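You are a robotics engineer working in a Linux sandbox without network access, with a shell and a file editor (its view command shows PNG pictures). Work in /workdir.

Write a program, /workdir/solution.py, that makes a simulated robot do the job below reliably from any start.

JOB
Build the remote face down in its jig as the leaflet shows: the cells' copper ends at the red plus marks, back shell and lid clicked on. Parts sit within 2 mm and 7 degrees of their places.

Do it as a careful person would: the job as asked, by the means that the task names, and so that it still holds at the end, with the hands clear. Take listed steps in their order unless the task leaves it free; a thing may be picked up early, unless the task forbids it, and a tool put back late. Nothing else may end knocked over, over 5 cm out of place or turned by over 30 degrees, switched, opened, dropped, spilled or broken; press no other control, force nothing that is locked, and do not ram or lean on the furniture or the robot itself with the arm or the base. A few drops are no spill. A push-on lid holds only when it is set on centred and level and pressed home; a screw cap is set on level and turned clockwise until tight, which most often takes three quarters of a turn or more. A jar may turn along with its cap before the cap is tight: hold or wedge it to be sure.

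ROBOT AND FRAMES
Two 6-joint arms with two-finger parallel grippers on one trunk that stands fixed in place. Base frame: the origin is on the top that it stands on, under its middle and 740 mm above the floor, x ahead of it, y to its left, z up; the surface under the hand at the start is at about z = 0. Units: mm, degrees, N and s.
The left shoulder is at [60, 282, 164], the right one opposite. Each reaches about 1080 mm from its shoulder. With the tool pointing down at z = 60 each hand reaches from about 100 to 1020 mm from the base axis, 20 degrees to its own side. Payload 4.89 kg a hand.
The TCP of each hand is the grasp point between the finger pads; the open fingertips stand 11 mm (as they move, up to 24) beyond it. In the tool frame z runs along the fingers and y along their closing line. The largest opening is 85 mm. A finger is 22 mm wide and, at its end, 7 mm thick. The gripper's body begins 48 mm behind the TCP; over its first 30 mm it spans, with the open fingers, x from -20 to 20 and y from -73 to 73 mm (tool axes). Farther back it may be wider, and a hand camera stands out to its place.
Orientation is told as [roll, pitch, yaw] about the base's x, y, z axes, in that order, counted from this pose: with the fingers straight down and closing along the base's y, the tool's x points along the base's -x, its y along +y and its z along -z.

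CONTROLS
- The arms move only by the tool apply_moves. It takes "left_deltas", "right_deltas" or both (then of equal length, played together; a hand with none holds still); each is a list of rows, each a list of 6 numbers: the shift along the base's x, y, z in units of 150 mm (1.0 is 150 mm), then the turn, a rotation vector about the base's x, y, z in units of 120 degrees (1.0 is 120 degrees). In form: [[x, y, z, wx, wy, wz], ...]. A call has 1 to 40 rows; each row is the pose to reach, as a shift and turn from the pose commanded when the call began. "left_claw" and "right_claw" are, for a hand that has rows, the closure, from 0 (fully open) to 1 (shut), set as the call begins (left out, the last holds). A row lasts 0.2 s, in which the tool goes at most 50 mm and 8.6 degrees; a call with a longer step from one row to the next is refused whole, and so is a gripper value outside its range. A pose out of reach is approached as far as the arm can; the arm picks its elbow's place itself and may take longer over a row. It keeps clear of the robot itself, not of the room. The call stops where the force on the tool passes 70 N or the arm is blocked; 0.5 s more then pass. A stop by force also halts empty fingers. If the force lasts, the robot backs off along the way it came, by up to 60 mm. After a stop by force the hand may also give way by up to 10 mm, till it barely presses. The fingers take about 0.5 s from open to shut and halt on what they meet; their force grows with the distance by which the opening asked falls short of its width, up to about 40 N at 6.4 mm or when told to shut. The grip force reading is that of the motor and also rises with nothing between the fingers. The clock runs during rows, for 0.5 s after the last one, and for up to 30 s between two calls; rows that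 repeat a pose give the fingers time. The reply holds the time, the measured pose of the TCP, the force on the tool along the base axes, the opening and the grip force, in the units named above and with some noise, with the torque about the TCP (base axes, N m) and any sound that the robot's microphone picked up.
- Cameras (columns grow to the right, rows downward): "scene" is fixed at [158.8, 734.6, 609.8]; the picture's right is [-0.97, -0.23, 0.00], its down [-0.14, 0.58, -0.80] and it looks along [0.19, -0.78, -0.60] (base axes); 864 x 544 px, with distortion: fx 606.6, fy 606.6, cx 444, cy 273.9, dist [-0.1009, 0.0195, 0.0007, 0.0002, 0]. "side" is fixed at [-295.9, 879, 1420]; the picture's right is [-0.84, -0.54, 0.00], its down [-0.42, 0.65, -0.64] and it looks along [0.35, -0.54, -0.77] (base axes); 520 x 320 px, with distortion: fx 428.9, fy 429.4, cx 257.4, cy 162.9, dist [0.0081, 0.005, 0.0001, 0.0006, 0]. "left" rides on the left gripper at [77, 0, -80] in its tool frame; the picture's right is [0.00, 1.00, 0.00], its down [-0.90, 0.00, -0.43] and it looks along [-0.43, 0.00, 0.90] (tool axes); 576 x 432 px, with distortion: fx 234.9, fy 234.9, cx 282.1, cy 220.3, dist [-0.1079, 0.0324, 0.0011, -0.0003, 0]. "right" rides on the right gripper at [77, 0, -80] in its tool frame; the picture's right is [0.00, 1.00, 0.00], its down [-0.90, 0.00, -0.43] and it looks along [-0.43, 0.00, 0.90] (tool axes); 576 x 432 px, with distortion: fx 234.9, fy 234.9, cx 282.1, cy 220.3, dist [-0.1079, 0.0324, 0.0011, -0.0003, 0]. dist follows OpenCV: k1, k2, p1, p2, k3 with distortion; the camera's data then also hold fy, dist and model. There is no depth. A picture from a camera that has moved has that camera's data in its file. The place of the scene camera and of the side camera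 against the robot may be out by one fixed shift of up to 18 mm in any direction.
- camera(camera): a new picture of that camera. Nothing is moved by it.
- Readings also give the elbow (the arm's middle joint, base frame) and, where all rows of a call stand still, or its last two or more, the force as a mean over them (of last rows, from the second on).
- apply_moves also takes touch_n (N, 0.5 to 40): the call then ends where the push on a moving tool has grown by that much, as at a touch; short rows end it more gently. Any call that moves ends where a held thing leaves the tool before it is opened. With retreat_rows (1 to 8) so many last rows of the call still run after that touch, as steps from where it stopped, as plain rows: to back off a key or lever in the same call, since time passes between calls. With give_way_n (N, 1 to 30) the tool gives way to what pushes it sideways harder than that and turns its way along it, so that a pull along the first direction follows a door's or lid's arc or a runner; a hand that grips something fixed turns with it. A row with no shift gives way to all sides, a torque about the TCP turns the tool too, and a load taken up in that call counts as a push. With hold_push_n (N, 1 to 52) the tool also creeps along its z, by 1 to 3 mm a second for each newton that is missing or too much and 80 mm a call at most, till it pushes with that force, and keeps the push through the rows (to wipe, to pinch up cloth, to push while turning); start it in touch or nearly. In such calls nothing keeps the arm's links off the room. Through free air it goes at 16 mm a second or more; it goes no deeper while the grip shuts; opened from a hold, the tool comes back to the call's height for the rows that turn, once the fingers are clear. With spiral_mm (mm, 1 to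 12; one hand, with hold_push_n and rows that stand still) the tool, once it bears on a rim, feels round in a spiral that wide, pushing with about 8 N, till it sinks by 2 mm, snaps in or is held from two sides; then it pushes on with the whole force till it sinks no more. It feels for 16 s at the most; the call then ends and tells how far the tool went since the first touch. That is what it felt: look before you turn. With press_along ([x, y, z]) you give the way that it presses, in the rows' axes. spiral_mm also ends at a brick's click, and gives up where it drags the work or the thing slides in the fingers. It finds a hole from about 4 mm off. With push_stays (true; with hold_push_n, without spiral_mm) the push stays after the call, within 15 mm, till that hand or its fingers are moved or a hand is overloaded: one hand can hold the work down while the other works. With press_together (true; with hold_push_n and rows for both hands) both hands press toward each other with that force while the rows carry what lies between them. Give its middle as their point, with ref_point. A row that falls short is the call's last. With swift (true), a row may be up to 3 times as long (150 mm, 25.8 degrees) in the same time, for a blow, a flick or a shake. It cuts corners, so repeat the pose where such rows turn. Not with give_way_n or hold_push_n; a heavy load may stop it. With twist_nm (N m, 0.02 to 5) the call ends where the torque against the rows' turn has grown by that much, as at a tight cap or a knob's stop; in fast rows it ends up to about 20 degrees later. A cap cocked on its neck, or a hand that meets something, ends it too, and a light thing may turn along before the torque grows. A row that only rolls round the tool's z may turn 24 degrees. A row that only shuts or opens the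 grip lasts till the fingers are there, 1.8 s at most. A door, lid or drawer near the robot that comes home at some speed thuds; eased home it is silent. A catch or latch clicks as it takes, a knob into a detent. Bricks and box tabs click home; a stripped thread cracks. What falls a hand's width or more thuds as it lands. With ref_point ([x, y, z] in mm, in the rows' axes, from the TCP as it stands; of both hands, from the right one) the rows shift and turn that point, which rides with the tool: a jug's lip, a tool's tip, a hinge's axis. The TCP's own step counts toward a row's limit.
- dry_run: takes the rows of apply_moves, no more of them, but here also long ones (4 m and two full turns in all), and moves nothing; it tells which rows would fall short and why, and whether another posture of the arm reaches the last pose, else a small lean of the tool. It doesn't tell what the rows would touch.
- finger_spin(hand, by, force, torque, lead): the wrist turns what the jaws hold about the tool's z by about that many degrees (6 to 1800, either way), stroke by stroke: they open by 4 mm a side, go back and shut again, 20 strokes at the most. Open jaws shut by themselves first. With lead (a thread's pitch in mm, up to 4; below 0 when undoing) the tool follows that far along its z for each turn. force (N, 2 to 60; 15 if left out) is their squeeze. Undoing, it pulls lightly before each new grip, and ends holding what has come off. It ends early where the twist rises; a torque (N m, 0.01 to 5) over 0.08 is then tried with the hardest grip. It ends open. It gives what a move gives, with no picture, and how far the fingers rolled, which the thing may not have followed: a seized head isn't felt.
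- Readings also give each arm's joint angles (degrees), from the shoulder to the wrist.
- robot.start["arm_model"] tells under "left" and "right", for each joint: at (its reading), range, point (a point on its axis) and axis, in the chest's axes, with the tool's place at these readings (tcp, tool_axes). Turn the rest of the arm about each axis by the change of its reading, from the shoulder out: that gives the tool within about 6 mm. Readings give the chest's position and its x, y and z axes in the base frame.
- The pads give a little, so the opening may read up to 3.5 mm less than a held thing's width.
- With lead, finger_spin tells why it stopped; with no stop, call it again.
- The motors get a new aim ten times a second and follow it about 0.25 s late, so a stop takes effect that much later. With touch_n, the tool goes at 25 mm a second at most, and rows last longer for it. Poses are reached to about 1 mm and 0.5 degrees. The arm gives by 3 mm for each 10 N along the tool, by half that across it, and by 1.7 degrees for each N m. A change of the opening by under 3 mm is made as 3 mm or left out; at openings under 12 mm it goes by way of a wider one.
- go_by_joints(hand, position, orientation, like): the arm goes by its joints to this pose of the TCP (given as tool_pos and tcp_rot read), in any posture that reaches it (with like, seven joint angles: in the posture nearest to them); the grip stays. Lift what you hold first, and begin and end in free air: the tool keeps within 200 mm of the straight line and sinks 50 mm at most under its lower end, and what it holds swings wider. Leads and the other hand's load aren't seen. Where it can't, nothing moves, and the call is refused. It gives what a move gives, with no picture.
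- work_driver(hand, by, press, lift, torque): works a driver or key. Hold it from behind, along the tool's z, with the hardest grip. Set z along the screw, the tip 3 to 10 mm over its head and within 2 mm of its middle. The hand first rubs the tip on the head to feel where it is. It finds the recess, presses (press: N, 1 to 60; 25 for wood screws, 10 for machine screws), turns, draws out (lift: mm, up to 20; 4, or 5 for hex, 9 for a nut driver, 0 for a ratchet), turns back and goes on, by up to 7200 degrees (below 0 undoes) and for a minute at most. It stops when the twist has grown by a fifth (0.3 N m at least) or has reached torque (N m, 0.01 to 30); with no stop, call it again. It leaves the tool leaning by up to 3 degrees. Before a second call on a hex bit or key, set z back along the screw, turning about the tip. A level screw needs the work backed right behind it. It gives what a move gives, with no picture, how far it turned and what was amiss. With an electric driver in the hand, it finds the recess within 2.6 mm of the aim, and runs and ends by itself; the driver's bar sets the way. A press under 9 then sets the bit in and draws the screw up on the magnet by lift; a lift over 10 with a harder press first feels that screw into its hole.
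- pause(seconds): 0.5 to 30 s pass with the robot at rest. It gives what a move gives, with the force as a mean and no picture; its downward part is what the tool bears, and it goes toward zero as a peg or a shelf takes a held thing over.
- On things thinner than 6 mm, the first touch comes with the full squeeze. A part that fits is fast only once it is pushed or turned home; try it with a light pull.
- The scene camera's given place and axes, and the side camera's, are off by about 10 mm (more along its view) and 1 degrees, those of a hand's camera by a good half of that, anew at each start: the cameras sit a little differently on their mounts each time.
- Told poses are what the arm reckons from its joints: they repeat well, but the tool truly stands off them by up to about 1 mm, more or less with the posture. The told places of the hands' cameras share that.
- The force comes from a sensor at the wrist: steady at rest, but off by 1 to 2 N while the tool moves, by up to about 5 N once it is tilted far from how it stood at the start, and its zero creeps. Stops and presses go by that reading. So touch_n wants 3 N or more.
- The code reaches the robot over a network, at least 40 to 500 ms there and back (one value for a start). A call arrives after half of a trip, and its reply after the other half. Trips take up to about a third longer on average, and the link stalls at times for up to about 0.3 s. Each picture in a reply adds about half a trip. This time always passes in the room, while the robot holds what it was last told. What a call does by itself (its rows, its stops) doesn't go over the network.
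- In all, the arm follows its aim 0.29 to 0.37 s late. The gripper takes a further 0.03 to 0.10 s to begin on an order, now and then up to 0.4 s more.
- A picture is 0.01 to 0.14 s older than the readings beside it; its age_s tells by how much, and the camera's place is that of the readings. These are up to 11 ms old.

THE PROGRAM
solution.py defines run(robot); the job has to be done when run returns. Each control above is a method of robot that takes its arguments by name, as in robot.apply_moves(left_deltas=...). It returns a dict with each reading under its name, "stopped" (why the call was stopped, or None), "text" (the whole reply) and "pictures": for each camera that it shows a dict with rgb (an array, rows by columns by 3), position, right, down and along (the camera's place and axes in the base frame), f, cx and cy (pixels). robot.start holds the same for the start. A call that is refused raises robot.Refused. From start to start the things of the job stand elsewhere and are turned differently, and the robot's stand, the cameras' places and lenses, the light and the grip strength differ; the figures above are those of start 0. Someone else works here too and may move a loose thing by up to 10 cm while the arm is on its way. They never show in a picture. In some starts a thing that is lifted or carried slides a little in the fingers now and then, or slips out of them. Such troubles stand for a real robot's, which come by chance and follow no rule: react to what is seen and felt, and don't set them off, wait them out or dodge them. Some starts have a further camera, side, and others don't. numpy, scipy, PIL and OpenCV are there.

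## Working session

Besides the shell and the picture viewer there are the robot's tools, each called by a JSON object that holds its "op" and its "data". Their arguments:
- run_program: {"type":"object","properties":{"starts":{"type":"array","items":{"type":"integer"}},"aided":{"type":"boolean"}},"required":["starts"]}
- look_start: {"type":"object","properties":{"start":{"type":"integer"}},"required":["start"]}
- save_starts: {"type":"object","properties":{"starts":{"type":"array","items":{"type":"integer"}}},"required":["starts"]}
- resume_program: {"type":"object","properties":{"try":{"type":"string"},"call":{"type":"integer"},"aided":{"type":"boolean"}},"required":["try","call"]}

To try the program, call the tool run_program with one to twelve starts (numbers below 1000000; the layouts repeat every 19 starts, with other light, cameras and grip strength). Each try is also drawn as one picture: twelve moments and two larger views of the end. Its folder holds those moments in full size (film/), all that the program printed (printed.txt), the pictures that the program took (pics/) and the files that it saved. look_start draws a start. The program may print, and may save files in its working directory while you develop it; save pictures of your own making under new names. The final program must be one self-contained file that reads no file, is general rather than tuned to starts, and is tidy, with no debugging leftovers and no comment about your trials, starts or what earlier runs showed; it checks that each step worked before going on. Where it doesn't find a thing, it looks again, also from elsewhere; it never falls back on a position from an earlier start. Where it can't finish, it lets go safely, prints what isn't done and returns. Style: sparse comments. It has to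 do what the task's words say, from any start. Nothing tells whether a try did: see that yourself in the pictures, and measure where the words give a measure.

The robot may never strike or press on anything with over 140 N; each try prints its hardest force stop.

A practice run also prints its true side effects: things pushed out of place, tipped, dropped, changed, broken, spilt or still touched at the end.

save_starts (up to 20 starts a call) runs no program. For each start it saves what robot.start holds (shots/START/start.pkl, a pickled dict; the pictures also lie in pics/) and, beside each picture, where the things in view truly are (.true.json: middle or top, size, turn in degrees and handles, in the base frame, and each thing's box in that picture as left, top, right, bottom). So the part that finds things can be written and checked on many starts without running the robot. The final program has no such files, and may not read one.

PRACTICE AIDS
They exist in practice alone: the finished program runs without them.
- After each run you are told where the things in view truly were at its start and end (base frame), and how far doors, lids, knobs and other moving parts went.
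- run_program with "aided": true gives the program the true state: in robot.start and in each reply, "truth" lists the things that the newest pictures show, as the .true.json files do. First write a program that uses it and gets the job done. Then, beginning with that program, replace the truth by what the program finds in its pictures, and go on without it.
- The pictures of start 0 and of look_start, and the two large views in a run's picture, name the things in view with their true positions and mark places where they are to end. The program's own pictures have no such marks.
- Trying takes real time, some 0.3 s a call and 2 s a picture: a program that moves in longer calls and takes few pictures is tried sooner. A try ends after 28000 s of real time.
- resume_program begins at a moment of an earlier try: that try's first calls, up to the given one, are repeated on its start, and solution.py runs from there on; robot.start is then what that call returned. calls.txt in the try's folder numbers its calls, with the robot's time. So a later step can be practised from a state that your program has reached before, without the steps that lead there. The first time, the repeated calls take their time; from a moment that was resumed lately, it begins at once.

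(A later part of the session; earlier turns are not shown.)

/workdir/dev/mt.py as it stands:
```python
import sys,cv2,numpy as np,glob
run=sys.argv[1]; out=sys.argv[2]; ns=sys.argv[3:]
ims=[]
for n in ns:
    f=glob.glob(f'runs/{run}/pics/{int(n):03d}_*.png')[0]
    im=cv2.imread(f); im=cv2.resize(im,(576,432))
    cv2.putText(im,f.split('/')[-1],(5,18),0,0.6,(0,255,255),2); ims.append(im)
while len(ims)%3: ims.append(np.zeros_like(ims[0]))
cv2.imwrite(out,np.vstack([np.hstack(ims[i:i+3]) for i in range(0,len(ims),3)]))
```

```bash
cd /workdir; cat src/p2_models.py
```

```text
# ---------------------------------------------------------------- models of the parts
# A part's x axis points to the remote's infrared end, its z axis up as it lies in the jig.

def line(a, b, gap=0.0, radius=0.0):
    """Edge samples: point, direction, facing normal, and the radius of a round outline."""
    a, b = np.array(a, float), np.array(b, float)
    length = norm(b - a)
    n = int(np.clip((length - 2 * gap) / 1.3, 1, 36))
    t = gap + (np.arange(n) + 0.5) / n * (length - 2 * gap)
    return [np.r_[a + s * (b - a) / length, (b - a) / length, 0, 0, 0, radius] for s in t]


def rectangle(x, y, z, half_x, half_y, gap=0.6):
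    corners = [(x + i * half_x, y + j * half_y, z) for i, j in ((1, 1), (-1, 1), (-1, -1), (1, -1))]
    return [e for k in range(4) for e in line(corners[k - 1], corners[k], gap)]


def uprights(xs, half_y, z0, z1):
    return [e for x in xs for y in (-half_y, half_y) for e in line((x, y, z0), (x, y, z1), 0.8)]


def compass(n):
    angles = np.arange(n) * 2 * np.pi / n
    return np.c_[np.cos(angles), np.sin(angles)]


def circle(x, y, z, radius, n=8):
    return [np.r_[x + radius * c, y + radius * s, z, -s, c, 0, 0, 0, 0, 0] for c, s in compass(n)]


def hoop(x, radius):
    return [np.r_[x, radius * c, radius * s, 0, -s, c, 0, c, s, 0] for c, s in compass(24)]


def both_sides(edges, xs=(1,)):
    return [e * np.r_[[i, j, 1] * 3, 1] for e in edges for i in xs for j in (1, -1)]


def plus_mark(x, y, z):
    arm = both_sides(line((1.2, 0.6, 0), (2.9, 0.6, 0)) + line((0.6, 1.2, 0), (0.6, 2.9, 0)), (1, -1))
    return [e + np.r_[x, y, z, np.zeros(7)] for e in arm * 3]


def patch(x0, x1, y0, y1, z, nx=3, ny=3):
    return [(x, y, z) for x in np.linspace(x0, x1, nx) for y in np.linspace(y0, y1, ny)]


def ring(half_x, half_y, z):
    return patch(-half_x, half_x, -half_y, half_y, z, 6, 2) + patch(-half_x, half_x, -half_y, half_y, z, 2, 6)


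def outline(colour, half_x, half_y, height, margin):
    """Probes that expect the colour just inside a box's outline and not just outside it."""
    return [(colour, 1, ring(half_x - margin, half_y - margin, height)),
            (colour, -1, ring(half_x + margin, half_y + margin, height), ring(half_x + margin, half_y + margin, 0))]


def flat_outline(colour, half_y, height, around):
    """The same for a thin part that lies on its face."""
    inside, outside = ([(0, y, x + height / 2) for x, y, _ in ring(height / 2 + m, half_y + m, 0)] for m in (-2, 3.5))
    return [(colour, 1, inside), (colour, -1, outside), ('ground', -0.5, inside), ('bright pink', -1, inside),
            (around, 0.5, outside)]


def end_outline(colour, half_x, half_y, height):
    """The same for a thin part that stands on its end."""
    inside = [(-half_x / 2, y, x + height / 2) for x, y, _ in patch(2 - height / 2, height / 2 - 2, 2 - half_y, half_y - 2, 0, 3, 5)]
    outside = [[(x, y, z + height / 2) for x, z, _ in ring(half_x + 2.5, height / 2 + 2.5, 0)] for y in (half_y, -half_y)]
    return [(colour, 1, inside), (colour, -0.7, *outside), ('ground', -0.5, inside), ('bright pink', -1, inside),
            ('plain', 0.4, [(0, y, x + height / 2) for x, y, _ in ring(height / 2 + 3.5, half_y + 3.5, 0)])]


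UPRIGHT, FLAT, ON_END, OVERTURNED = 'upright', 'flat', 'on end', 'overturned'
UPSIDE_DOWN = pose(pitch=180)


class Model:
    """Edges for exact fits, boxes for hiding and collisions, colour probes for searches.

    A probe is (colour, weight, points[, points]); of paired points the poorer match counts.
    Each posture has its own probes: a thin part may lie flat or stand on its end, others may lie upside down.
    Searches start from the rests (on the table or a stand), the perches (on the work) and, after a fall, the tumbles.
    The doubt is taken off the score of a part that other things easily resemble.
    """

    def __init__(self, name, edges, boxes, probes=(), rests=(pose(),), perches=(), tumbles=(), fallen=None, symmetric=False, doubt=0.0):
        self.name, self.rests, self.perches, self.tumbles, self.doubt = name, list(rests), list(perches), list(tumbles), doubt
        self.edges = np.array(edges, float).reshape(-1, 10)
        self.boxes = np.array(boxes, float).reshape(-1, 6)
        self.probes = {posture: [(p[0], p[1], np.array(p[2:], float)) for p in group]
                       for posture, group in {UPRIGHT: probes, **(fallen or {})}.items()}
        self.low, self.high = self.boxes[:, 0::2].min(0), self.boxes[:, 1::2].max(0)
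        self.middle = (self.low + self.high) / 2
        self.bounds = np.c_[self.low - 3, self.high + 3].reshape(1, 6)
        self.corners = np.array(list(itertools.product(*zip(self.low, self.high))))
        self.hull = lattice(np.c_[self.low, self.high])
        self.symmetries = [pose(), pose(yaw=180)][:1 + symmetric]

    def posture(self, T):
        fit = {UPRIGHT: abs(T[2, 2]), FLAT: abs(T[2, 0]), ON_END: abs(T[2, 1]), OVERTURNED: -2 * T[2, 2] - 0.3}
        return max(self.probes, key=fit.get)

    def lies_flat(self, T):
        return self.posture(T) == FLAT

    def grounded(self, T):
        return shifted(T, z=-apply(T, self.corners)[:, 2].min())

    def footprint(self, T):
        """An upright box round the part, and its frame."""
        frame = pose(*T[:2, 3], 0, yaw_of(T))
        corners = apply(inv(frame) @ T, self.corners)
        return np.c_[corners.min(0), corners.max(0)].reshape(1, 6), frame

    def half_turned(self, T, axis):
        return T @ pose(*self.middle, **{axis: 180}) @ pose(*-self.middle)

    def aliases(self, T):
        """The poses that come to the same; of a part that lies flat, either long edge may become the foot."""
        return [U @ same for U in [T, self.half_turned(T, 'roll')][:1 + self.lies_flat(T)] for same in self.symmetries]

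    def nearest(self, T, other):
        return min(self.aliases(T), key=lambda U: turn_between(U, other))


KEYS = [((i - 1.5) * 12.5, (j - 1) * 12.5) for i in range(4) for j in range(3)]

JIG = Model(
    'front shell',
    both_sides(line((61, 32.75, 13), (84, 32.75, 13), 0.6) + line((84, 13.7, 13), (84, 32.75, 13), 0.6)
               + line((61, 25.6, 13), (61, 32.75, 13), 0.6) + line((77, 13.7, 13), (84, 13.7, 13), 0.6)
               + line((84, 13.7, 4.6), (84, 32.75, 4.6), 0.6) + line((61, 25.6, 4.6), (61, 32.75, 4.6), 0.6)
               + uprights((61, 84), 32.75, 4.6, 13), (1, -1))
    + rectangle(0, 0, 4.6, 104.5, 34.2, 2)
    + [e for x, y in KEYS for e in rectangle(x - 31.2, y, 11, 3.5, 5, 2)]
    + rectangle(9, 0, 11, 4.8, 11.3, 2) + rectangle(45, 0, 11, 15.4, 14.4, 2),
    [[-104.5, 104.5, -34.2, 34.2, 0, 4.6], [-76.4, 76.4, -25.2, 25.2, 9, 11]]
    + mirrored([[61, 84, 25.3, 32.75, 4.6, 13], [76.8, 84, 13.7, 32.75, 4.6, 13]], (1, -1))
    + mirrored([[-76.4, 76.4, 23.2, 25.2, 9, 16], [74.5, 76.4, 8.3, 25.2, 9, 16], [-76.4, -74.5, -1, 25.2, 9, 16],
                [24.7, 65.3, 17.3, 19.3, 9, 14], [24.7, 26.7, -1, 19.3, 9, 14], [63.3, 65.3, -1, 19.3, 9, 14],
                [69.3, 71.3, 5, 13.4, 9, 16], [18, 23, 10.5, 15.5, 9, 16.1], [-65.5, -60.5, 9.5, 14.5, 9, 16.1]])
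    + [[19.3, 21.7, -14.2, -11.8, 16, 20], [-64.2, -61.8, 10.8, 13.2, 16, 20]],
    [('navy', 2, [(i * x, j * y, 13) for i in (1, -1) for j in (1, -1)
                  for x, y in ((64, 29), (70, 29), (76, 29), (81, 29), (80.5, 22), (80.5, 16.5))]),
     ('navy', -1, [(i * x, j * y, 13) for i in (1, -1) for j in (1, -1) for x, y in ((54, 29), (92, 22), (70, 19), (81, 5))]),
     ('neutral', 1, patch(-100, 100, -8, 8, 8, 9, 2))])

DISPLAY = Model(
    'display', rectangle(0, 0, 4.3, 18, 17) + rectangle(0, 0, 0, 18, 17) + rectangle(-15.25, 0, 4.8, 1.75, 14),
    [[-18, 18, -17, 17, 0, 4.3]],
    [('pink', 1, patch(-15.2, -15.2, -12.5, 12.5, 4.6, 1, 8)), ('neutral', 1, patch(-10, 15.5, -14.5, 14.5, 4.3, 4, 4)),
     ('pink', -0.5, patch(-15.2, -15.2, -16, 16, 4.6, 1, 2) + patch(-11, -11, -12, 12, 4.3, 1, 2)),
     ('spot', -0.4, patch(-9, 13, -12, 12, 4.3, 5, 5)), ('neutral', -0.3, ring(20.5, 19.5, 4.3), ring(20.5, 19.5, 0))],
    [pose(z=17), pose()], [pose(z=12)])

MAT = Model(
    'key mat',
    rectangle(0, 0, 3.3, 25, 19, 3) + rectangle(0, 0, 0, 25, 19, 3) + [e for x, y in KEYS for e in circle(x, y, 3.5, 1.75)],
    [[-25, 25, -19, 19, 0, 3.3], [-22, 22, -17, 17, -3, 0]],
    outline('neutral', 25, 19, 3.3, 2.5)
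    + [('spot', 1, [(x, y, 3.4) for x, y in KEYS]), ('spot', -1, patch(-12.5, 12.5, -6.25, 6.25, 3.3, 3, 2))],
    [pose(z=20), pose(z=3)], symmetric=True)

BUTTON = Model(
    'power button',
    rectangle(0, 0, 4, 6.5, 14, 2) + rectangle(0, 0, 0, 6.5, 14, 2) + rectangle(0, 0, -4, 4.5, 11, 2) + circle(0, 0, 4.2, 1.75, 12),
    [[-6.4, 6.4, -13.8, 13.8, 0, 4], [-4.5, 4.5, -11, 11, -4, 0]],
    outline('orange', 6.4, 13.8, 4, 2) + [('spot', 0.3, [(0, 0, 4.1)])], [pose(z=21), pose(z=4)],
    tumbles=[UPSIDE_DOWN, pose(pitch=70)], symmetric=True,
    fallen={OVERTURNED: outline('orange', 6.4, 13.8, 4, 2) + [('orange', 0.3, *[[p] for p in patch(-2.5, 2.5, -2.5, 2.5, -2, 3, 3)])]})

WINDOW_PROFILE = [(-2.3, 0), (-2.3, 11), (0.1, 11), (0.1, 8), (1.9, 8), (2.3, 3), (2.3, 0)]
WINDOW_TOP = patch(-1.2, 1.2, -7, 7, 11.5, 2, 4)
WINDOW_BODY = WINDOW_TOP + patch(-1.1, -1.1, -10, 10, 11.5, 1, 2) + patch(0, 0, -7, 7, 5, 1, 4)
WINDOW = Model(
    'red window',
    both_sides([e for z in (0, 11.5) for a, b in zip(WINDOW_PROFILE, WINDOW_PROFILE[1:]) for e in line((*a, z), (*b, z), 0.2)])
    + uprights((-2.3, 0.1), 11, 0, 11.5) + uprights((1.9,), 8, 0, 11.5),
    [[-2.3, 0.1, -11, 11, 0, 11.5], [-1, 1.9, -8, 8, 0, 11.5], [-1, 2.3, -3, 3, 0, 11.5]],
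    [('red', 1, WINDOW_BODY), ('bright pink', -2, WINDOW_BODY),
     ('red', -0.7, ring(4.8, 13.5, 11.5), ring(4.8, 13.5, 0)),
     ('ground', -0.5, WINDOW_TOP), ('plain', 0.4, patch(-5, 5, -14, 14, 11.5, 2, 2))],
    [pose(), pose(z=8), pose(z=2.3, pitch=90), pose(z=2.3, pitch=-90), pose(z=11, roll=90)],
    [pose(z=13), pose(z=17, pitch=90), pose(z=17, pitch=-90)],
    fallen={FLAT: flat_outline('red', 11, 11.5, 'plain'), ON_END: end_outline('red', 2.3, 11, 11.5)})

BOARD = Model(
    'circuit board',
    rectangle(0, 0, 1.6, 67, 20, 2) + rectangle(0, 0, 0, 67, 20, 2) + both_sides(rectangle(-15, 9.5, 1.8, 3.25, 3.25) * 2)
    + circle(21.5, -13, 1.6, 1.8) + circle(-62, 12, 1.6, 1.8) + circle(3, 0, 9.6, 6, 24) + rectangle(38.5, 0, 3, 5.8, 5.8),
    [[-67, 67, -20, 20, 0, 1.6], [-2, 8, -5, 5, 1, 9.6], [32.7, 44.3, -5.8, 5.8, 1, 3]],
    outline('green', 67, 20, 1.6, 3)
    + [('green', -0.5, patch(-15, -15, -9.5, 9.5, 1.8, 1, 2) + patch(36, 41, -3, 3, 3, 2, 2) + [(3, 0, 9.6)]),
       ('green', 0.5, patch(15, 15, -12, 12, 1.6, 1, 2) + patch(-41, -36, -3, 3, 1.6, 2, 2))], [pose(z=17), pose(z=2)])
BOARD_SIDES = Model('board sides', [], BOARD.boxes,
                    [('green', sign, patch(-64, 64, -y, y, 1.6, 40, 2)) for sign, y in ((1, 19.3), (-1, 20.7))])

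BACK = Model(
    'back shell',
    both_sides(line((-15.8, 25.2, 17.5), (76.4, 25.2, 17.5), 1) + line((-76.4, 25.2, 8.3), (-16, 25.2, 8.3), 1)
               + line((-76.4, 25.2, 0), (76.4, 25.2, 0), 1) + line((76.4, 0, 17.5), (76.4, 25.2, 17.5), 0.6)
               + line((-15.8, 0, 17.5), (-15.8, 25.2, 17.5), 0.6) + line((-76.4, 0, 8.3), (-76.4, 25.2, 8.3), 0.6)
               + line((-76.4, 0, 0), (-76.4, 25.2, 0), 0.6) + line((76.4, 8.3, 0), (76.4, 25.2, 0), 0.6))
    + uprights((76.4,), 25.2, 0, 17.5) + uprights((-76.4,), 25.2, 0, 8.3)
    + plus_mark(-36, 9.5, 5.1) + plus_mark(-52, -9.5, 5.1),
    [[-15.8, 76.4, -25.2, 25.2, 0, 17.5], [-76.4, 0, -25.2, 25.2, 0, 5], [-76.4, -74.4, -25.2, 25.2, 0, 8.3],
     [-21.5, -15, -23, 23, 0, 14.7], [-72, -64.3, -17, 17, 0, 10.7], [-70, 70, -23, 23, -4, 0]]
    + mirrored([[-76.4, 0, 23.2, 25.2, 0, 8.3]]
               + [[x - 2.2, x + 2.2, y - 1, y + 1, 0, 10] for x in (-58, -30) for y in (2.9, 16.1)]),
    [('neutral', 1, patch(-12, 73, -22, 22, 17.5, 7, 3) + patch(-73, -26, -21, 21, 7, 4, 2)),
     ('neutral', -1, ring(80.4, 29.2, 17.5), ring(80.4, 29.2, 0)),
     ('spot', 0.4, [(-36, 9.5, 5), (-52, -9.5, 5)]), ('spot', -0.4, patch(0, 66, -15, 15, 17.5, 6, 2))],
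    [pose(z=12), pose(z=4)], [pose(z=21)])

PLATE_TOP = patch(0, 0, -13, 13, 10.5, 1, 10)
PAST_PLATE = patch(0, 0, -19, 19, 10.5, 1, 2) + patch(0, 0, -23, 23, 10.5, 1, 2)
PLATE = Model(
    'contact plate', rectangle(0, 0, 10.5, 1.0, 14.7) + rectangle(0, 0, 0, 1.5, 15),
    [[-1.5, 1.5, -15, 15, 0, 10.5]],
    [('sheen', 0.7, PLATE_TOP), ('spot', 0.4, PLATE_TOP), ('brown', -0.8, PLATE_TOP), ('red', -1, PLATE_TOP), ('navy', -1, PLATE_TOP),
     ('ground', 0.6, patch(-6, -6, -12, 12, 10.5, 1, 5) + PAST_PLATE, patch(6, 6, -12, 12, 10.5, 1, 5) + PAST_PLATE),
     ('sheen', -0.5, PAST_PLATE), ('spot', -0.4, PAST_PLATE), ('spot', -0.6, ring(7, 20, 10.5), ring(7, 20, 0))],
    [pose(), pose(z=8), pose(z=1.5, pitch=90), pose(z=6, roll=24), pose(z=6, roll=-24)],
    [pose(z=22), pose(z=27, pitch=90), pose(z=35, pitch=90), pose(z=6.3, roll=7), pose(z=6.3, roll=-7)],
    fallen={FLAT: flat_outline('neutral', 15, 10.5, 'ground')}, symmetric=True, doubt=0.15)

CELL = Model(
    'cell', line((-22, 0, 0), (21, 0, 0), 1, 5.1) + line((-22, 0, 0), (21, 0, 0), 1, -5.1)
    + [e for x in (-21.5, 12.0, 21.0) for e in hoop(x, 5.1)],
    [[-22.1, 22.1, -3.6, 3.6, -3.6, 3.6], [-22.1, 22.1, -5.1, 5.1, -0.1, 0.1], [-22.1, 22.1, -0.1, 0.1, -5.1, 5.1]],
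    [('copper', 1, patch(15, 19, -2.5, 2.5, 1, 3, 3)), ('neutral', 0.6, patch(-18, 8, -3, 3, 1, 7, 2)),
     ('dark', 0.6, patch(-18, 8, -3.5, 3.5, 0, 7, 2)), ('dark', -0.6, patch(-18, 8, -9, 9, 0, 7, 2)),
     ('copper', -0.4, patch(15, 19, -9, 9, 0, 2, 2) + [(27, 0, 0)]), ('dark', -0.2, patch(-28, -28, -2, 2, 0, 1, 3))],
    [pose(z=19), pose(z=5.1)], [pose(z=30)])

LID = Model(
    'battery lid',
    rectangle(0, 0, 9.2, 30, 25.1, 1) + both_sides(line((-30, 25.1, 0), (30, 25.1, 0), 1) + line((-30, 0, 0), (-30, 25.1, 0), 1))
    + both_sides(line((-28, 23.1, 0), (30, 23.1, 0), 1) + line((-28, 0, 0), (-28, 23.1, 0), 1) + line((30, 0, 7.2), (30, 23.1, 7.2), 1))
    + uprights((-30, 30), 25.1, 0, 9.2) + [e for x in (17.4, 20, 22.6) for e in line((x, -9, 9.2), (x, 9, 9.2), 1)],
    [[-30, 30, -25.1, 25.1, 7.2, 9.2], [-30, -28, -25.1, 25.1, 0, 9.2]]
    + mirrored([[-30, 30, 23.1, 25.1, 0, 9.2], [-12, 12, 21.9, 23.1, -3.8, 9.2]]),
    outline('blue', 30, 25.1, 9.2, 2.5), [pose(z=3.8)], [pose(z=16), pose(z=29)], [UPSIDE_DOWN],
    {OVERTURNED: outline('blue', 30, 25.1, 9.2, 2.5)})

SHEET = [(x, -96 + 0.51 * z, z) for x in np.linspace(-203, 203, 11) for z in (8, 20)]
BEFORE_SHEET = patch(-203, 203, -104, -104, 0, 11, 1) + patch(-218, 218, -100, -92, 0, 2, 3)
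LEAFLET = Model(
    'leaflet', [], [[-210, 210, -97 + 0.51 * z, 97, z, z + 15] for z in range(0, 265, 15)],
    [('paper', 1, SHEET), ('table', -1, SHEET), ('table', 1, BEFORE_SHEET), ('paper', -1, BEFORE_SHEET)])


def finger_model(opening):
    y, tip = opening / 2, tip_reach(opening)
    edges = line((-PAD_HALF, y, tip - 34), (-PAD_HALF, y, tip - 4)) + line((-7, y, tip), (7, y, tip)) * 2
    return Model('fingers', both_sides(edges), gripper_boxes(opening)[:2])
```

```bash
cd /workdir; python dev/mt.py 043_start7609 tmp/m.png 174 178 185 187 200 203 206 210 214 223 316 297; cat src/p4_motion.py; cat src/p1_geometry.py
```

```text
# ---------------------------------------------------------------- arms

SHOULDER_Z, UPPER_ARM, FOREARM, WRIST_LENGTH, WRIST_OFFSET = 164.0, 425.0, 392.0, 242.0, 134.0
ROW_SHIFT, ROW_TURN = 40.0, 8.0
TRAVEL_Z, STANDS_Z, CARRY_GAP = 47.0, 28.0, 6.0
DETOURS = [(0, 0, 0), (70, 0, 0), (-70, 0, 0), (150, 0, 0), (-150, 0, 0), (0, 100, 0), (0, -100, 0),
           (0, 0, 150), (70, 0, 200), (-100, 0, 200)]


def tool_at(x, y, z, yaw=0.0, lean=0.0):
    """A tool pose; a positive lean swings the fingers toward the camera's side."""
    return pose(x, y, z, yaw, lean) @ DOWN


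def split_turn(T):
    """A tool's turn about the vertical, and the tilt (rotation vector) that remains."""
    upright = T @ DOWN
    yaw = yaw_of(upright)
    return yaw, untwist(pose(yaw=-yaw) @ upright)[3:]


def chain(a, b, radius, n):
    return np.c_[np.linspace(a, b, n), np.full(n, radius)]


def gap_between(balls, others):
    return (norm(balls[:, None, :3] - others[:, :3]) - balls[:, None, 3] - others[:, 3]).min()


def backed(T, distance):
    """A tool pose drawn back along its own axis."""
    return T @ pose(z=-distance)


MAST = np.vstack([chain((0, 0, 20), (0, 0, 100), 60, 3), chain((0, 0, 130), (0, 0, 700), -2, 30),
                  chain((-60, 0, 130), (-60, 0, 1000), 20, 30)])


class Link:
    """Passes calls to the robot and keeps its newest readings."""

    def __init__(self, robot):
        self.robot = robot
        self.readings = dict(robot.start)
        self.clicks = 0

    def base(self, name):
        return np.array(self.readings['arm_model'][name]['point'][0][:2])

    def call(self, control, **arguments):
        try:
            reply = getattr(self.robot, control)(**arguments)
        except self.robot.Refused as refusal:
            raise Stuck(f'{control} was refused: {refusal}')
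        self.readings.update(reply)
        self.clicks += 'snap' in str(reply.get('heard'))
        return reply


class Room:
    """What the arms must keep clear of. Until it has been seen, they stay close to their bases."""

    def __init__(self, bases, things=list):
        self.bases, self.things = bases, things
        self.left, self.right, self.front = 500.0, -520.0, 600.0
        self.leaflet, self.leaflet_boxes = pose(525, yaw=-90), LEAFLET.boxes * [3, 3, 1, 1, 1, 1]

    def widen(self, view):
        x, y, _ = table_points(view).T
        if len(x) > 500:
            self.left, self.right = max(self.left, np.sort(y)[-5]), min(self.right, np.sort(y)[5])
            self.front = max(self.front, np.sort(x)[-5])

    def holds(self, points):
        x, y = points[:, 0], points[:, 1]
        off_bases = np.minimum(*(norm(points[:, :2] - base) for base in self.bases)) > 85
        return off_bases & (x > 20) & (x < self.front - 10) & (y > self.right + 10) & (y < self.left - 10)

    def clearance(self, balls):
        p, radius = balls[:, :3], balls[:, 3]
        leaflet = distance_to(apply(inv(self.leaflet), p), self.leaflet_boxes)
        return (np.minimum.reduce([p[:, 1] - self.right, self.front - p[:, 0], leaflet]) - radius).min()


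class Hand:
    def __init__(self, link, room, name):
        self.link, self.room, self.name = link, room, name
        self.side = 1 if name == 'left' else -1
        self.base = link.base(name)
        self.plinth = chain((*self.base, 0), (*self.base, 80), 92, 3)
        self.mount = NOMINAL_MOUNT.copy()
        self.other = None
        self.grip = None
        self.load = None
        self.rest = pose(*self.base, 0, -62 * self.side) @ tool_at(235, -WRIST_OFFSET * self.side, 700)

    def read(self, what):
        return np.array(self.link.readings[f'{self.name}_{what}'], float)

    @property
    def tool(self):
        roll, pitch, yaw = self.read('tcp_rot')
        return pose(*self.read('tool_pos'), yaw, pitch, roll) @ DOWN

    @property
    def opening(self):
        return float(self.read('gripper_width'))

    @property
    def holding(self):
        return abs(self.opening - self.grip.width) < 1.6

    def heading(self, T):
        d = T[:2, 3] - WRIST_LENGTH * T[:2, 2] - self.base
        return np.degrees(np.arctan2(d[1], d[0]) + self.side * np.arcsin(min(1.0, WRIST_OFFSET / norm(d))))

    def wrist_turn(self, T):
        return wrap(split_turn(T)[0] - self.heading(T))

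    def arm_balls(self, T):
        """Balls (x, y, z, radius) that cover the arm with its tool at T, or None out of reach."""
        h = np.radians(self.heading(T))
        ahead, inward = np.array([np.cos(h), np.sin(h), 0]), self.side * np.array([np.sin(h), -np.cos(h), 0])
        shoulder = np.r_[self.base, SHOULDER_Z]
        wrist = T[:3, 3] - WRIST_LENGTH * T[:3, 2]
        link = self.side * np.cross(inward, T[:3, 2])
        knuckle = wrist - 100 * link / norm(link)
        out, up = (knuckle - shoulder) @ ahead, knuckle[2] - SHOULDER_Z
        span = np.hypot(out, up)
        roll = np.degrees(np.arctan2(link @ T[:3, 1], -link @ T[:3, 0]))
        if span > UPPER_ARM + FOREARM - 6 or norm(wrist[:2] - self.base) < 226 or abs(roll) > 170 or norm(link) < 0.55:
            return None
        lift = np.arctan2(out, up) - np.arccos((UPPER_ARM ** 2 + span ** 2 - FOREARM ** 2) / (2 * UPPER_ARM * span))
        elbow = shoulder + UPPER_ARM * (np.sin(lift) * ahead + [0, 0, np.cos(lift)])
        end = knuckle - WRIST_OFFSET * inward
        return np.vstack([chain(shoulder - [0, 0, 140], shoulder + [0, 0, 20], 62, 4),
                          chain(shoulder, shoulder + 155 * inward, 60, 4),
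                          chain(shoulder + 138 * inward, elbow + 138 * inward, 50, 8),
                          chain(elbow + 25 * inward, elbow + 147 * inward, 58, 3), chain(elbow, end, 42, 8),
                          chain(end - 15 * inward, knuckle, 42, 4), chain(knuckle, wrist, 42, 3),
                          chain(wrist - 20 * T[:3, 2], T[:3, 3] - 80 * T[:3, 2], 42, 5)])

    def hand_balls(self, T, opening):
        y, tip = opening / 2, tip_reach(opening)
        balls = [(77, 0, -92, 32), (45, 0, -105, 30)]
        for s in (1, -1):
            balls += [(0, s * (y + 4), tip - 8, 13), (0, s * (y + 8), tip - 28, 16), (0, s * (y + 14), tip - 48, 22),
                      (0, s * (y / 2 + 28), -50, 24)]
        if self.load:
            model, held = self.load
            balls += [(*p, 3) for p in apply(held, model.corners)]
        balls = np.array(balls, float)
        return np.c_[apply(T, balls[:, :3]), balls[:, 3]]

    def clearance(self, T, opening=None, other_at=None):
        """Room to spare with the tool at T; below zero where the pose can't be taken."""
        arm = self.arm_balls(T)
        if arm is None:
            return -np.inf
        hand = self.hand_balls(T, self.opening if opening is None else opening)
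        other = self.other.arm_balls(self.other.tool if other_at is None else other_at)
        body = np.vstack([MAST, self.other.plinth] + ([] if other is None else [other + [0, 0, 0, 9]]))
        balls = np.vstack([arm, hand])
        overhead = np.vstack([arm[8:-5], hand[:2]])
        return min(self.room.clearance(balls), gap_between(balls, body), (overhead[:, 2] - overhead[:, 3]).min() - 25,
                   gap_between(np.vstack([arm[-8:], hand]), np.vstack([self.plinth, arm[:16] + [0, 0, 0, 9]])))

    def between(self, A, B, step=ROW_SHIFT, turn=ROW_TURN, detour=(0, 0, 0)):
        """Poses from A to B; the wrist turns the way that keeps it off its stop."""
        (yaw_a, tilt_a), (yaw_b, tilt_b) = split_turn(A), split_turn(B)
        way, swing = B[:3, 3] - A[:3, 3], wrap(yaw_b - yaw_a)
        if norm(way[:2]) > 30 or abs(swing) > 10:
            swing = self.heading(B) + self.wrist_turn(B) - self.heading(A) - self.wrist_turn(A)
        t = np.linspace(0, 1, 101)[:, None]
        curve = A[:3, 3] + t * way + np.sin(np.pi * t) * detour
        speed = 100 * norm(np.diff(curve, axis=0)).max()
        n = int(np.ceil(max(speed / step, np.hypot(swing, norm(tilt_b - tilt_a)) / turn, 1)))
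        return [pose(*(A[:3, 3] + t * way + np.sin(np.pi * t) * np.array(detour)), yaw_a + t * swing)
                @ twist(np.r_[0, 0, 0, tilt_a + t * (tilt_b - tilt_a)]) @ DOWN for t in np.arange(1, n + 1) / n]

    def underside(self, T):
        """Points of the gripper and its load that may come near the bench."""
        model, held = self.load
        points = [lattice(box, 60) for box in gripper_boxes(self.grip.width)] + [lattice([-42, 42, -42, 42, -280, -150], 45)]
        return apply(T, np.vstack(points + [apply(held, model.hull)]))

    def lift(self, T):
        """How far T has to be raised to pass over what lies on the bench. A load is kept low, so that it can't fall far."""
        if not self.load:
            return max(0.0, TRAVEL_Z - apply(T, patch(-PAD_HALF, PAD_HALF, -20, 20, tip_reach(0), 2, 2))[:, 2].min())
        points = self.underside(T) - [0, 0, CARRY_GAP]
        return max(STANDS_Z - points[:, 2].min(), lift_over(points, self.room.things(), 12))

    def raised(self, T):
        return shifted(T, z=self.lift(T))

    def ways_across(self, A, B):
        """Yields paths from A to B; a load goes beside the work rather than along over it."""
        ways = (self.between(A, B, ROW_SHIFT * (0.6 if self.load else 1), detour=detour) for detour in DETOURS)
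        if self.load and norm(B[:2, 3] - A[:2, 3]) > 100:
            things = self.room.things()
            beside = self.between(A, B, 0.7 * ROW_SHIFT, detour=np.r_[(B - A)[:2, 3] / 4 + [70, 0], 0])

            def exposure(way):
                return sum(lift_over((T @ self.load[1])[None, :3, 3] * [1, 1, 0], things, 10) > 0 for T in way)
            ways = itertools.chain(sorted([next(ways), beside], key=exposure), ways)
        for way in ways:
            lifts = ndimage.maximum_filter1d([self.lift(T) for T in [A] + way], 3)
            yield [shifted(T, z=z) for T, z in zip([A] + way, lifts)]

    def route(self, goal, start=None, other_at=None, opening=None):
        """Poses that lead up, across and down to the goal, or None where every way is blocked."""
        start = self.tool if start is None else start
        A, B = self.raised(start), self.raised(goal)
        ends = min(self.clearance(T, opening, other_at) for T in (A, B))
        best, most = None, min(0.0, self.clearance(A, opening, other_at) - 1)
        for across in self.ways_across(A, B):
            room = min(self.clearance(T, opening, other_at) for T in across[1:])
            if room > most:
                best, most = across, room
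            if room >= min(25, ends - 3):
                break
        if best is None:
            return None
        up = self.between(start, best[0], 15) if best[0][2, 3] > start[2, 3] + 0.5 else []
        down = self.between(best[-1], goal, 15) if best[-1][2, 3] > goal[2, 3] + 0.01 else []
        return up + best[1:] + down

    @staticmethod
    def rows(start, poses):
        rows, turn = [], np.zeros(3)
        for T in poses:
            short = untwist(T @ inv(start))[3:]
            turn = min((short, short * (1 - 360 / max(norm(short), 1e-6))), key=lambda way: norm(way - turn))
            rows.append([*((T[:3, 3] - start[:3, 3]) / 150), *(turn / 120)])
        return rows

    def reaches(self, opening, *routes):
        """Asks the robot whether the arm gets along these routes; wide open fingers may be what hinders it."""
        if not all(routes):
            return False
        poses = [T for route in routes for T in route[::-max(1, len(route) // 8)][::-1]]
        if 'every row is in reach' in self.link.call('dry_run', **{self.name + '_deltas': self.rows(self.tool, poses)})['text']:
            return True
        if self.opening < opening + 8:
            return False
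        self.open_to(opening)
        return self.reaches(FULL_OPENING, *routes)

    def play(self, poses, opening=None, **options):
        """Runs through the poses; returns why it was stopped, or None."""
        if opening is not None:
            options[self.name + '_claw'] = float(np.clip(1 - opening / FULL_OPENING, 0, 1))
        start = self.tool
        while poses:
            n = next((i for i, T in enumerate(poses[:40]) if turn_between(start, T) > 170), 40)
            stopped = self.link.call('apply_moves', **{self.name + '_deltas': self.rows(start, poses[:n])}, **options)['stopped']
            if stopped:
                return stopped
            start, poses = poses[:n][-1], poses[n:]
        return None

    def follow(self, poses, opening=None):
        stopped = self.play(poses + poses[-1:], opening)
        if stopped:
            raise Stuck(stopped)
        if norm(self.tool[:3, 3] - poses[-1][:3, 3]) > 6:
            raise Stuck(f'the {self.name} arm fell short')

    def move(self, goal, step=15.0, opening=None):
        self.follow(self.between(self.tool, goal, step), opening)

    def travel(self, goal, opening=None):
        start = self.tool
        near = norm(goal[:2, 3] - start[:2, 3]) < 8 and turn_between(goal, start) < 15
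        poses = self.between(start, goal, 15) if near else self.route(goal, opening=opening)
        if poses is None:
            raise Stuck(f'the {self.name} arm has no free way')
        self.follow(poses, opening)

    def gently(self, poses, opening=None, **limits):
        """Runs through the poses; tells whether a touch has ended that."""
        stopped = self.play(poses, opening, **limits)
        if stopped and 'as much as was asked' not in stopped:
            raise Stuck(stopped)
        return bool(stopped)

    def feel(self, goal, force, step=3.0, opening=None):
        return self.gently(self.between(self.tool, goal, step) + [goal], opening, touch_n=force)

    def joggle(self, radii, force, lead=(), **limits):
        """Bears down lightly and moves in small circles, so that a caught part drops into its guides."""
        middle = lead[-1] if lead else self.tool
        circles = [shifted(middle, *radius * way) for radius in radii for way in compass(10)]
        self.gently([*lead, *circles, *[middle] * 4], hold_push_n=force, press_along=[0, 0, -1], **limits)

    def open_to(self, opening):
        self.play([self.tool] * 2, opening)

    def release(self):
        self.open_to(self.grip.width + 3)
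        self.load = None
        self.move(shifted(self.tool, z=12), 5)

    def look(self):
        return View(self.link.call('camera', camera=self.name)['pictures'][self.name], self)

    def looking_at(self, target, distance, yaw=0.0, lean=CAMERA_LEAN):
        """The tool pose that has the target on the camera's axis."""
        T = tool_at(0, 0, 0, yaw, lean)
        return shifted(T, *(target - apply(T @ self.mount, [0, 0, distance])))
"""Builds the remote in its jig with two arms, guided by the hand cameras and by touch.

Lengths are in mm and angles in degrees. Poses are 4x4 matrices.
"""
import contextlib
import functools
import itertools

import cv2
import numpy as np
from scipy import ndimage
from scipy.spatial.transform import Rotation


# ---------------------------------------------------------------- geometry

def pose(x=0.0, y=0.0, z=0.0, yaw=0.0, pitch=0.0, roll=0.0):
    T = np.eye(4)
    T[:3, :3] = Rotation.from_euler('xyz', [roll, pitch, yaw], degrees=True).as_matrix()
    T[:3, 3] = x, y, z
    return T


def twist(v):
    """Poses from shifts and rotation vectors, (..., 6)."""
    v = np.asarray(v, float)
    T = np.zeros(v.shape[:-1] + (4, 4))
    T[..., :3, :3] = Rotation.from_rotvec(v[..., 3:], degrees=True).as_matrix()
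    T[..., :3, 3] = v[..., :3]
    T[..., 3, 3] = 1
    return T


def untwist(T):
    return np.r_[T[:3, 3], Rotation.from_matrix(T[:3, :3]).as_rotvec(degrees=True)]


def inv(T):
    return np.linalg.inv(T)


def apply(T, points):
    return np.asarray(points, float) @ T[:3, :3].T + T[:3, 3]


def carry(poses, points):
    """The points at each of many poses."""
    return points @ poses[:, :3, :3].transpose(0, 2, 1) + poses[:, None, :3, 3]


def shifted(T, x=0.0, y=0.0, z=0.0):
    return pose(x, y, z) @ T


def wrap(angle):
    return (angle + 180.0) % 360.0 - 180.0


def norm(v):
    return np.linalg.norm(v, axis=-1)


def first(items):
    return items[0]


def yaw_of(T):
    return np.degrees(np.arctan2(T[1, 0] - T[0, 1], T[0, 0] + T[1, 1]))


def tilt_of(T):
    return np.degrees(np.arccos(np.clip(T[2, 2], -1, 1)))


def turn_between(A, B):
    return norm(untwist(inv(A) @ B)[3:])


def levelled(T):
    return pose(*T[:3, 3], yaw_of(T))


DOWN = pose(pitch=180)
CAMERA_LEAN = 25.5
NOMINAL_MOUNT = pose(77, 0, -80, pitch=-CAMERA_LEAN) @ pose(yaw=90)
PAD_HALF, PAD_THICK = 11.0, 6.6
FULL_OPENING = 85.2


def tip_reach(opening):
    """How far the fingertips stand beyond the TCP."""
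    return np.interp(opening, [0, 12.5, 17.2, 25.2, 38.5, 51.2, 60, 68.5, 77, 85.2],
                     [24.0, 24.5, 24.55, 24.25, 23.15, 21.15, 19.25, 17.05, 14.3, 11.1])


def mirrored(boxes, xs=(1,), ys=(1, -1)):
    return [sorted((b[0] * i, b[1] * i)) + sorted((b[2] * j, b[3] * j)) + list(b[4:])
            for b in boxes for i in xs for j in ys]


def gripper_boxes(opening):
    """The gripper in its tool frame, as boxes (x0, x1, y0, y1, z0, z1)."""
    y, tip = opening / 2, tip_reach(opening)
    return np.array(mirrored([[-PAD_HALF, PAD_HALF, y, y + PAD_THICK, tip - 38, tip],
                              [-8, 8, y, y + 13.5, tip - 38, tip - 4.5],
                              [-19.5, 19.5, y + 1, y + 17, tip - 50, tip - 33],
                              [-15, 15, y + 1, y + 35, tip - 58, tip - 36],
                              [-20, 20, min(y, 12), 74, -70, tip - 52],
                              [-38, 38, 0, 45, -150, -52]]))


def lattice(box, spacing=20.0):
    """Points that span a box."""
    axes = [np.linspace(low, high, 2 + int((high - low) / spacing)) for low, high in np.reshape(box, (3, 2))]
    return np.array(list(itertools.product(*axes)))


def blocked(points, eye, boxes, shrink=0.2):
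    """Which points the boxes hide from the eye."""
    if not len(boxes):
        return np.zeros(len(points), bool)
    ray = (eye - points)[:, None] + 1e-9
    a = (boxes[:, 0::2] + shrink - points[:, None]) / ray
    b = (boxes[:, 1::2] - shrink - points[:, None]) / ray
    near, far = np.minimum(a, b).max(2), np.maximum(a, b).min(2)
    return ((far > np.maximum(near, 0)) & (near < 1)).any(1)


def distance_to(points, boxes):
    """Signed distance from each point to the nearest box."""
    d = np.maximum(boxes[:, 0::2] - points[:, None], points[:, None] - boxes[:, 1::2])
    return (norm(np.maximum(d, 0)) + np.minimum(d.max(2), 0)).min(1)


def lift_over(points, things, margin=0.4):
    """How far the points have to be raised to clear the things, each given as (boxes, level pose)."""
    height = 0.0
    for boxes, T in things:
        p = apply(inv(T), points)[:, None]
        over = ((p[..., :2] > boxes[:, [0, 2]] - margin) & (p[..., :2] < boxes[:, [1, 3]] + margin)).all(2)
        height = max(height, (over * (boxes[:, 5] - p[..., 2])).max())
    return height


class Stuck(Exception):
    """A step could not be done this time."""


class Lost(Stuck):
    """A part was not found anywhere on the bench."""


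MISHAPS = (Stuck, ValueError, cv2.error)
```

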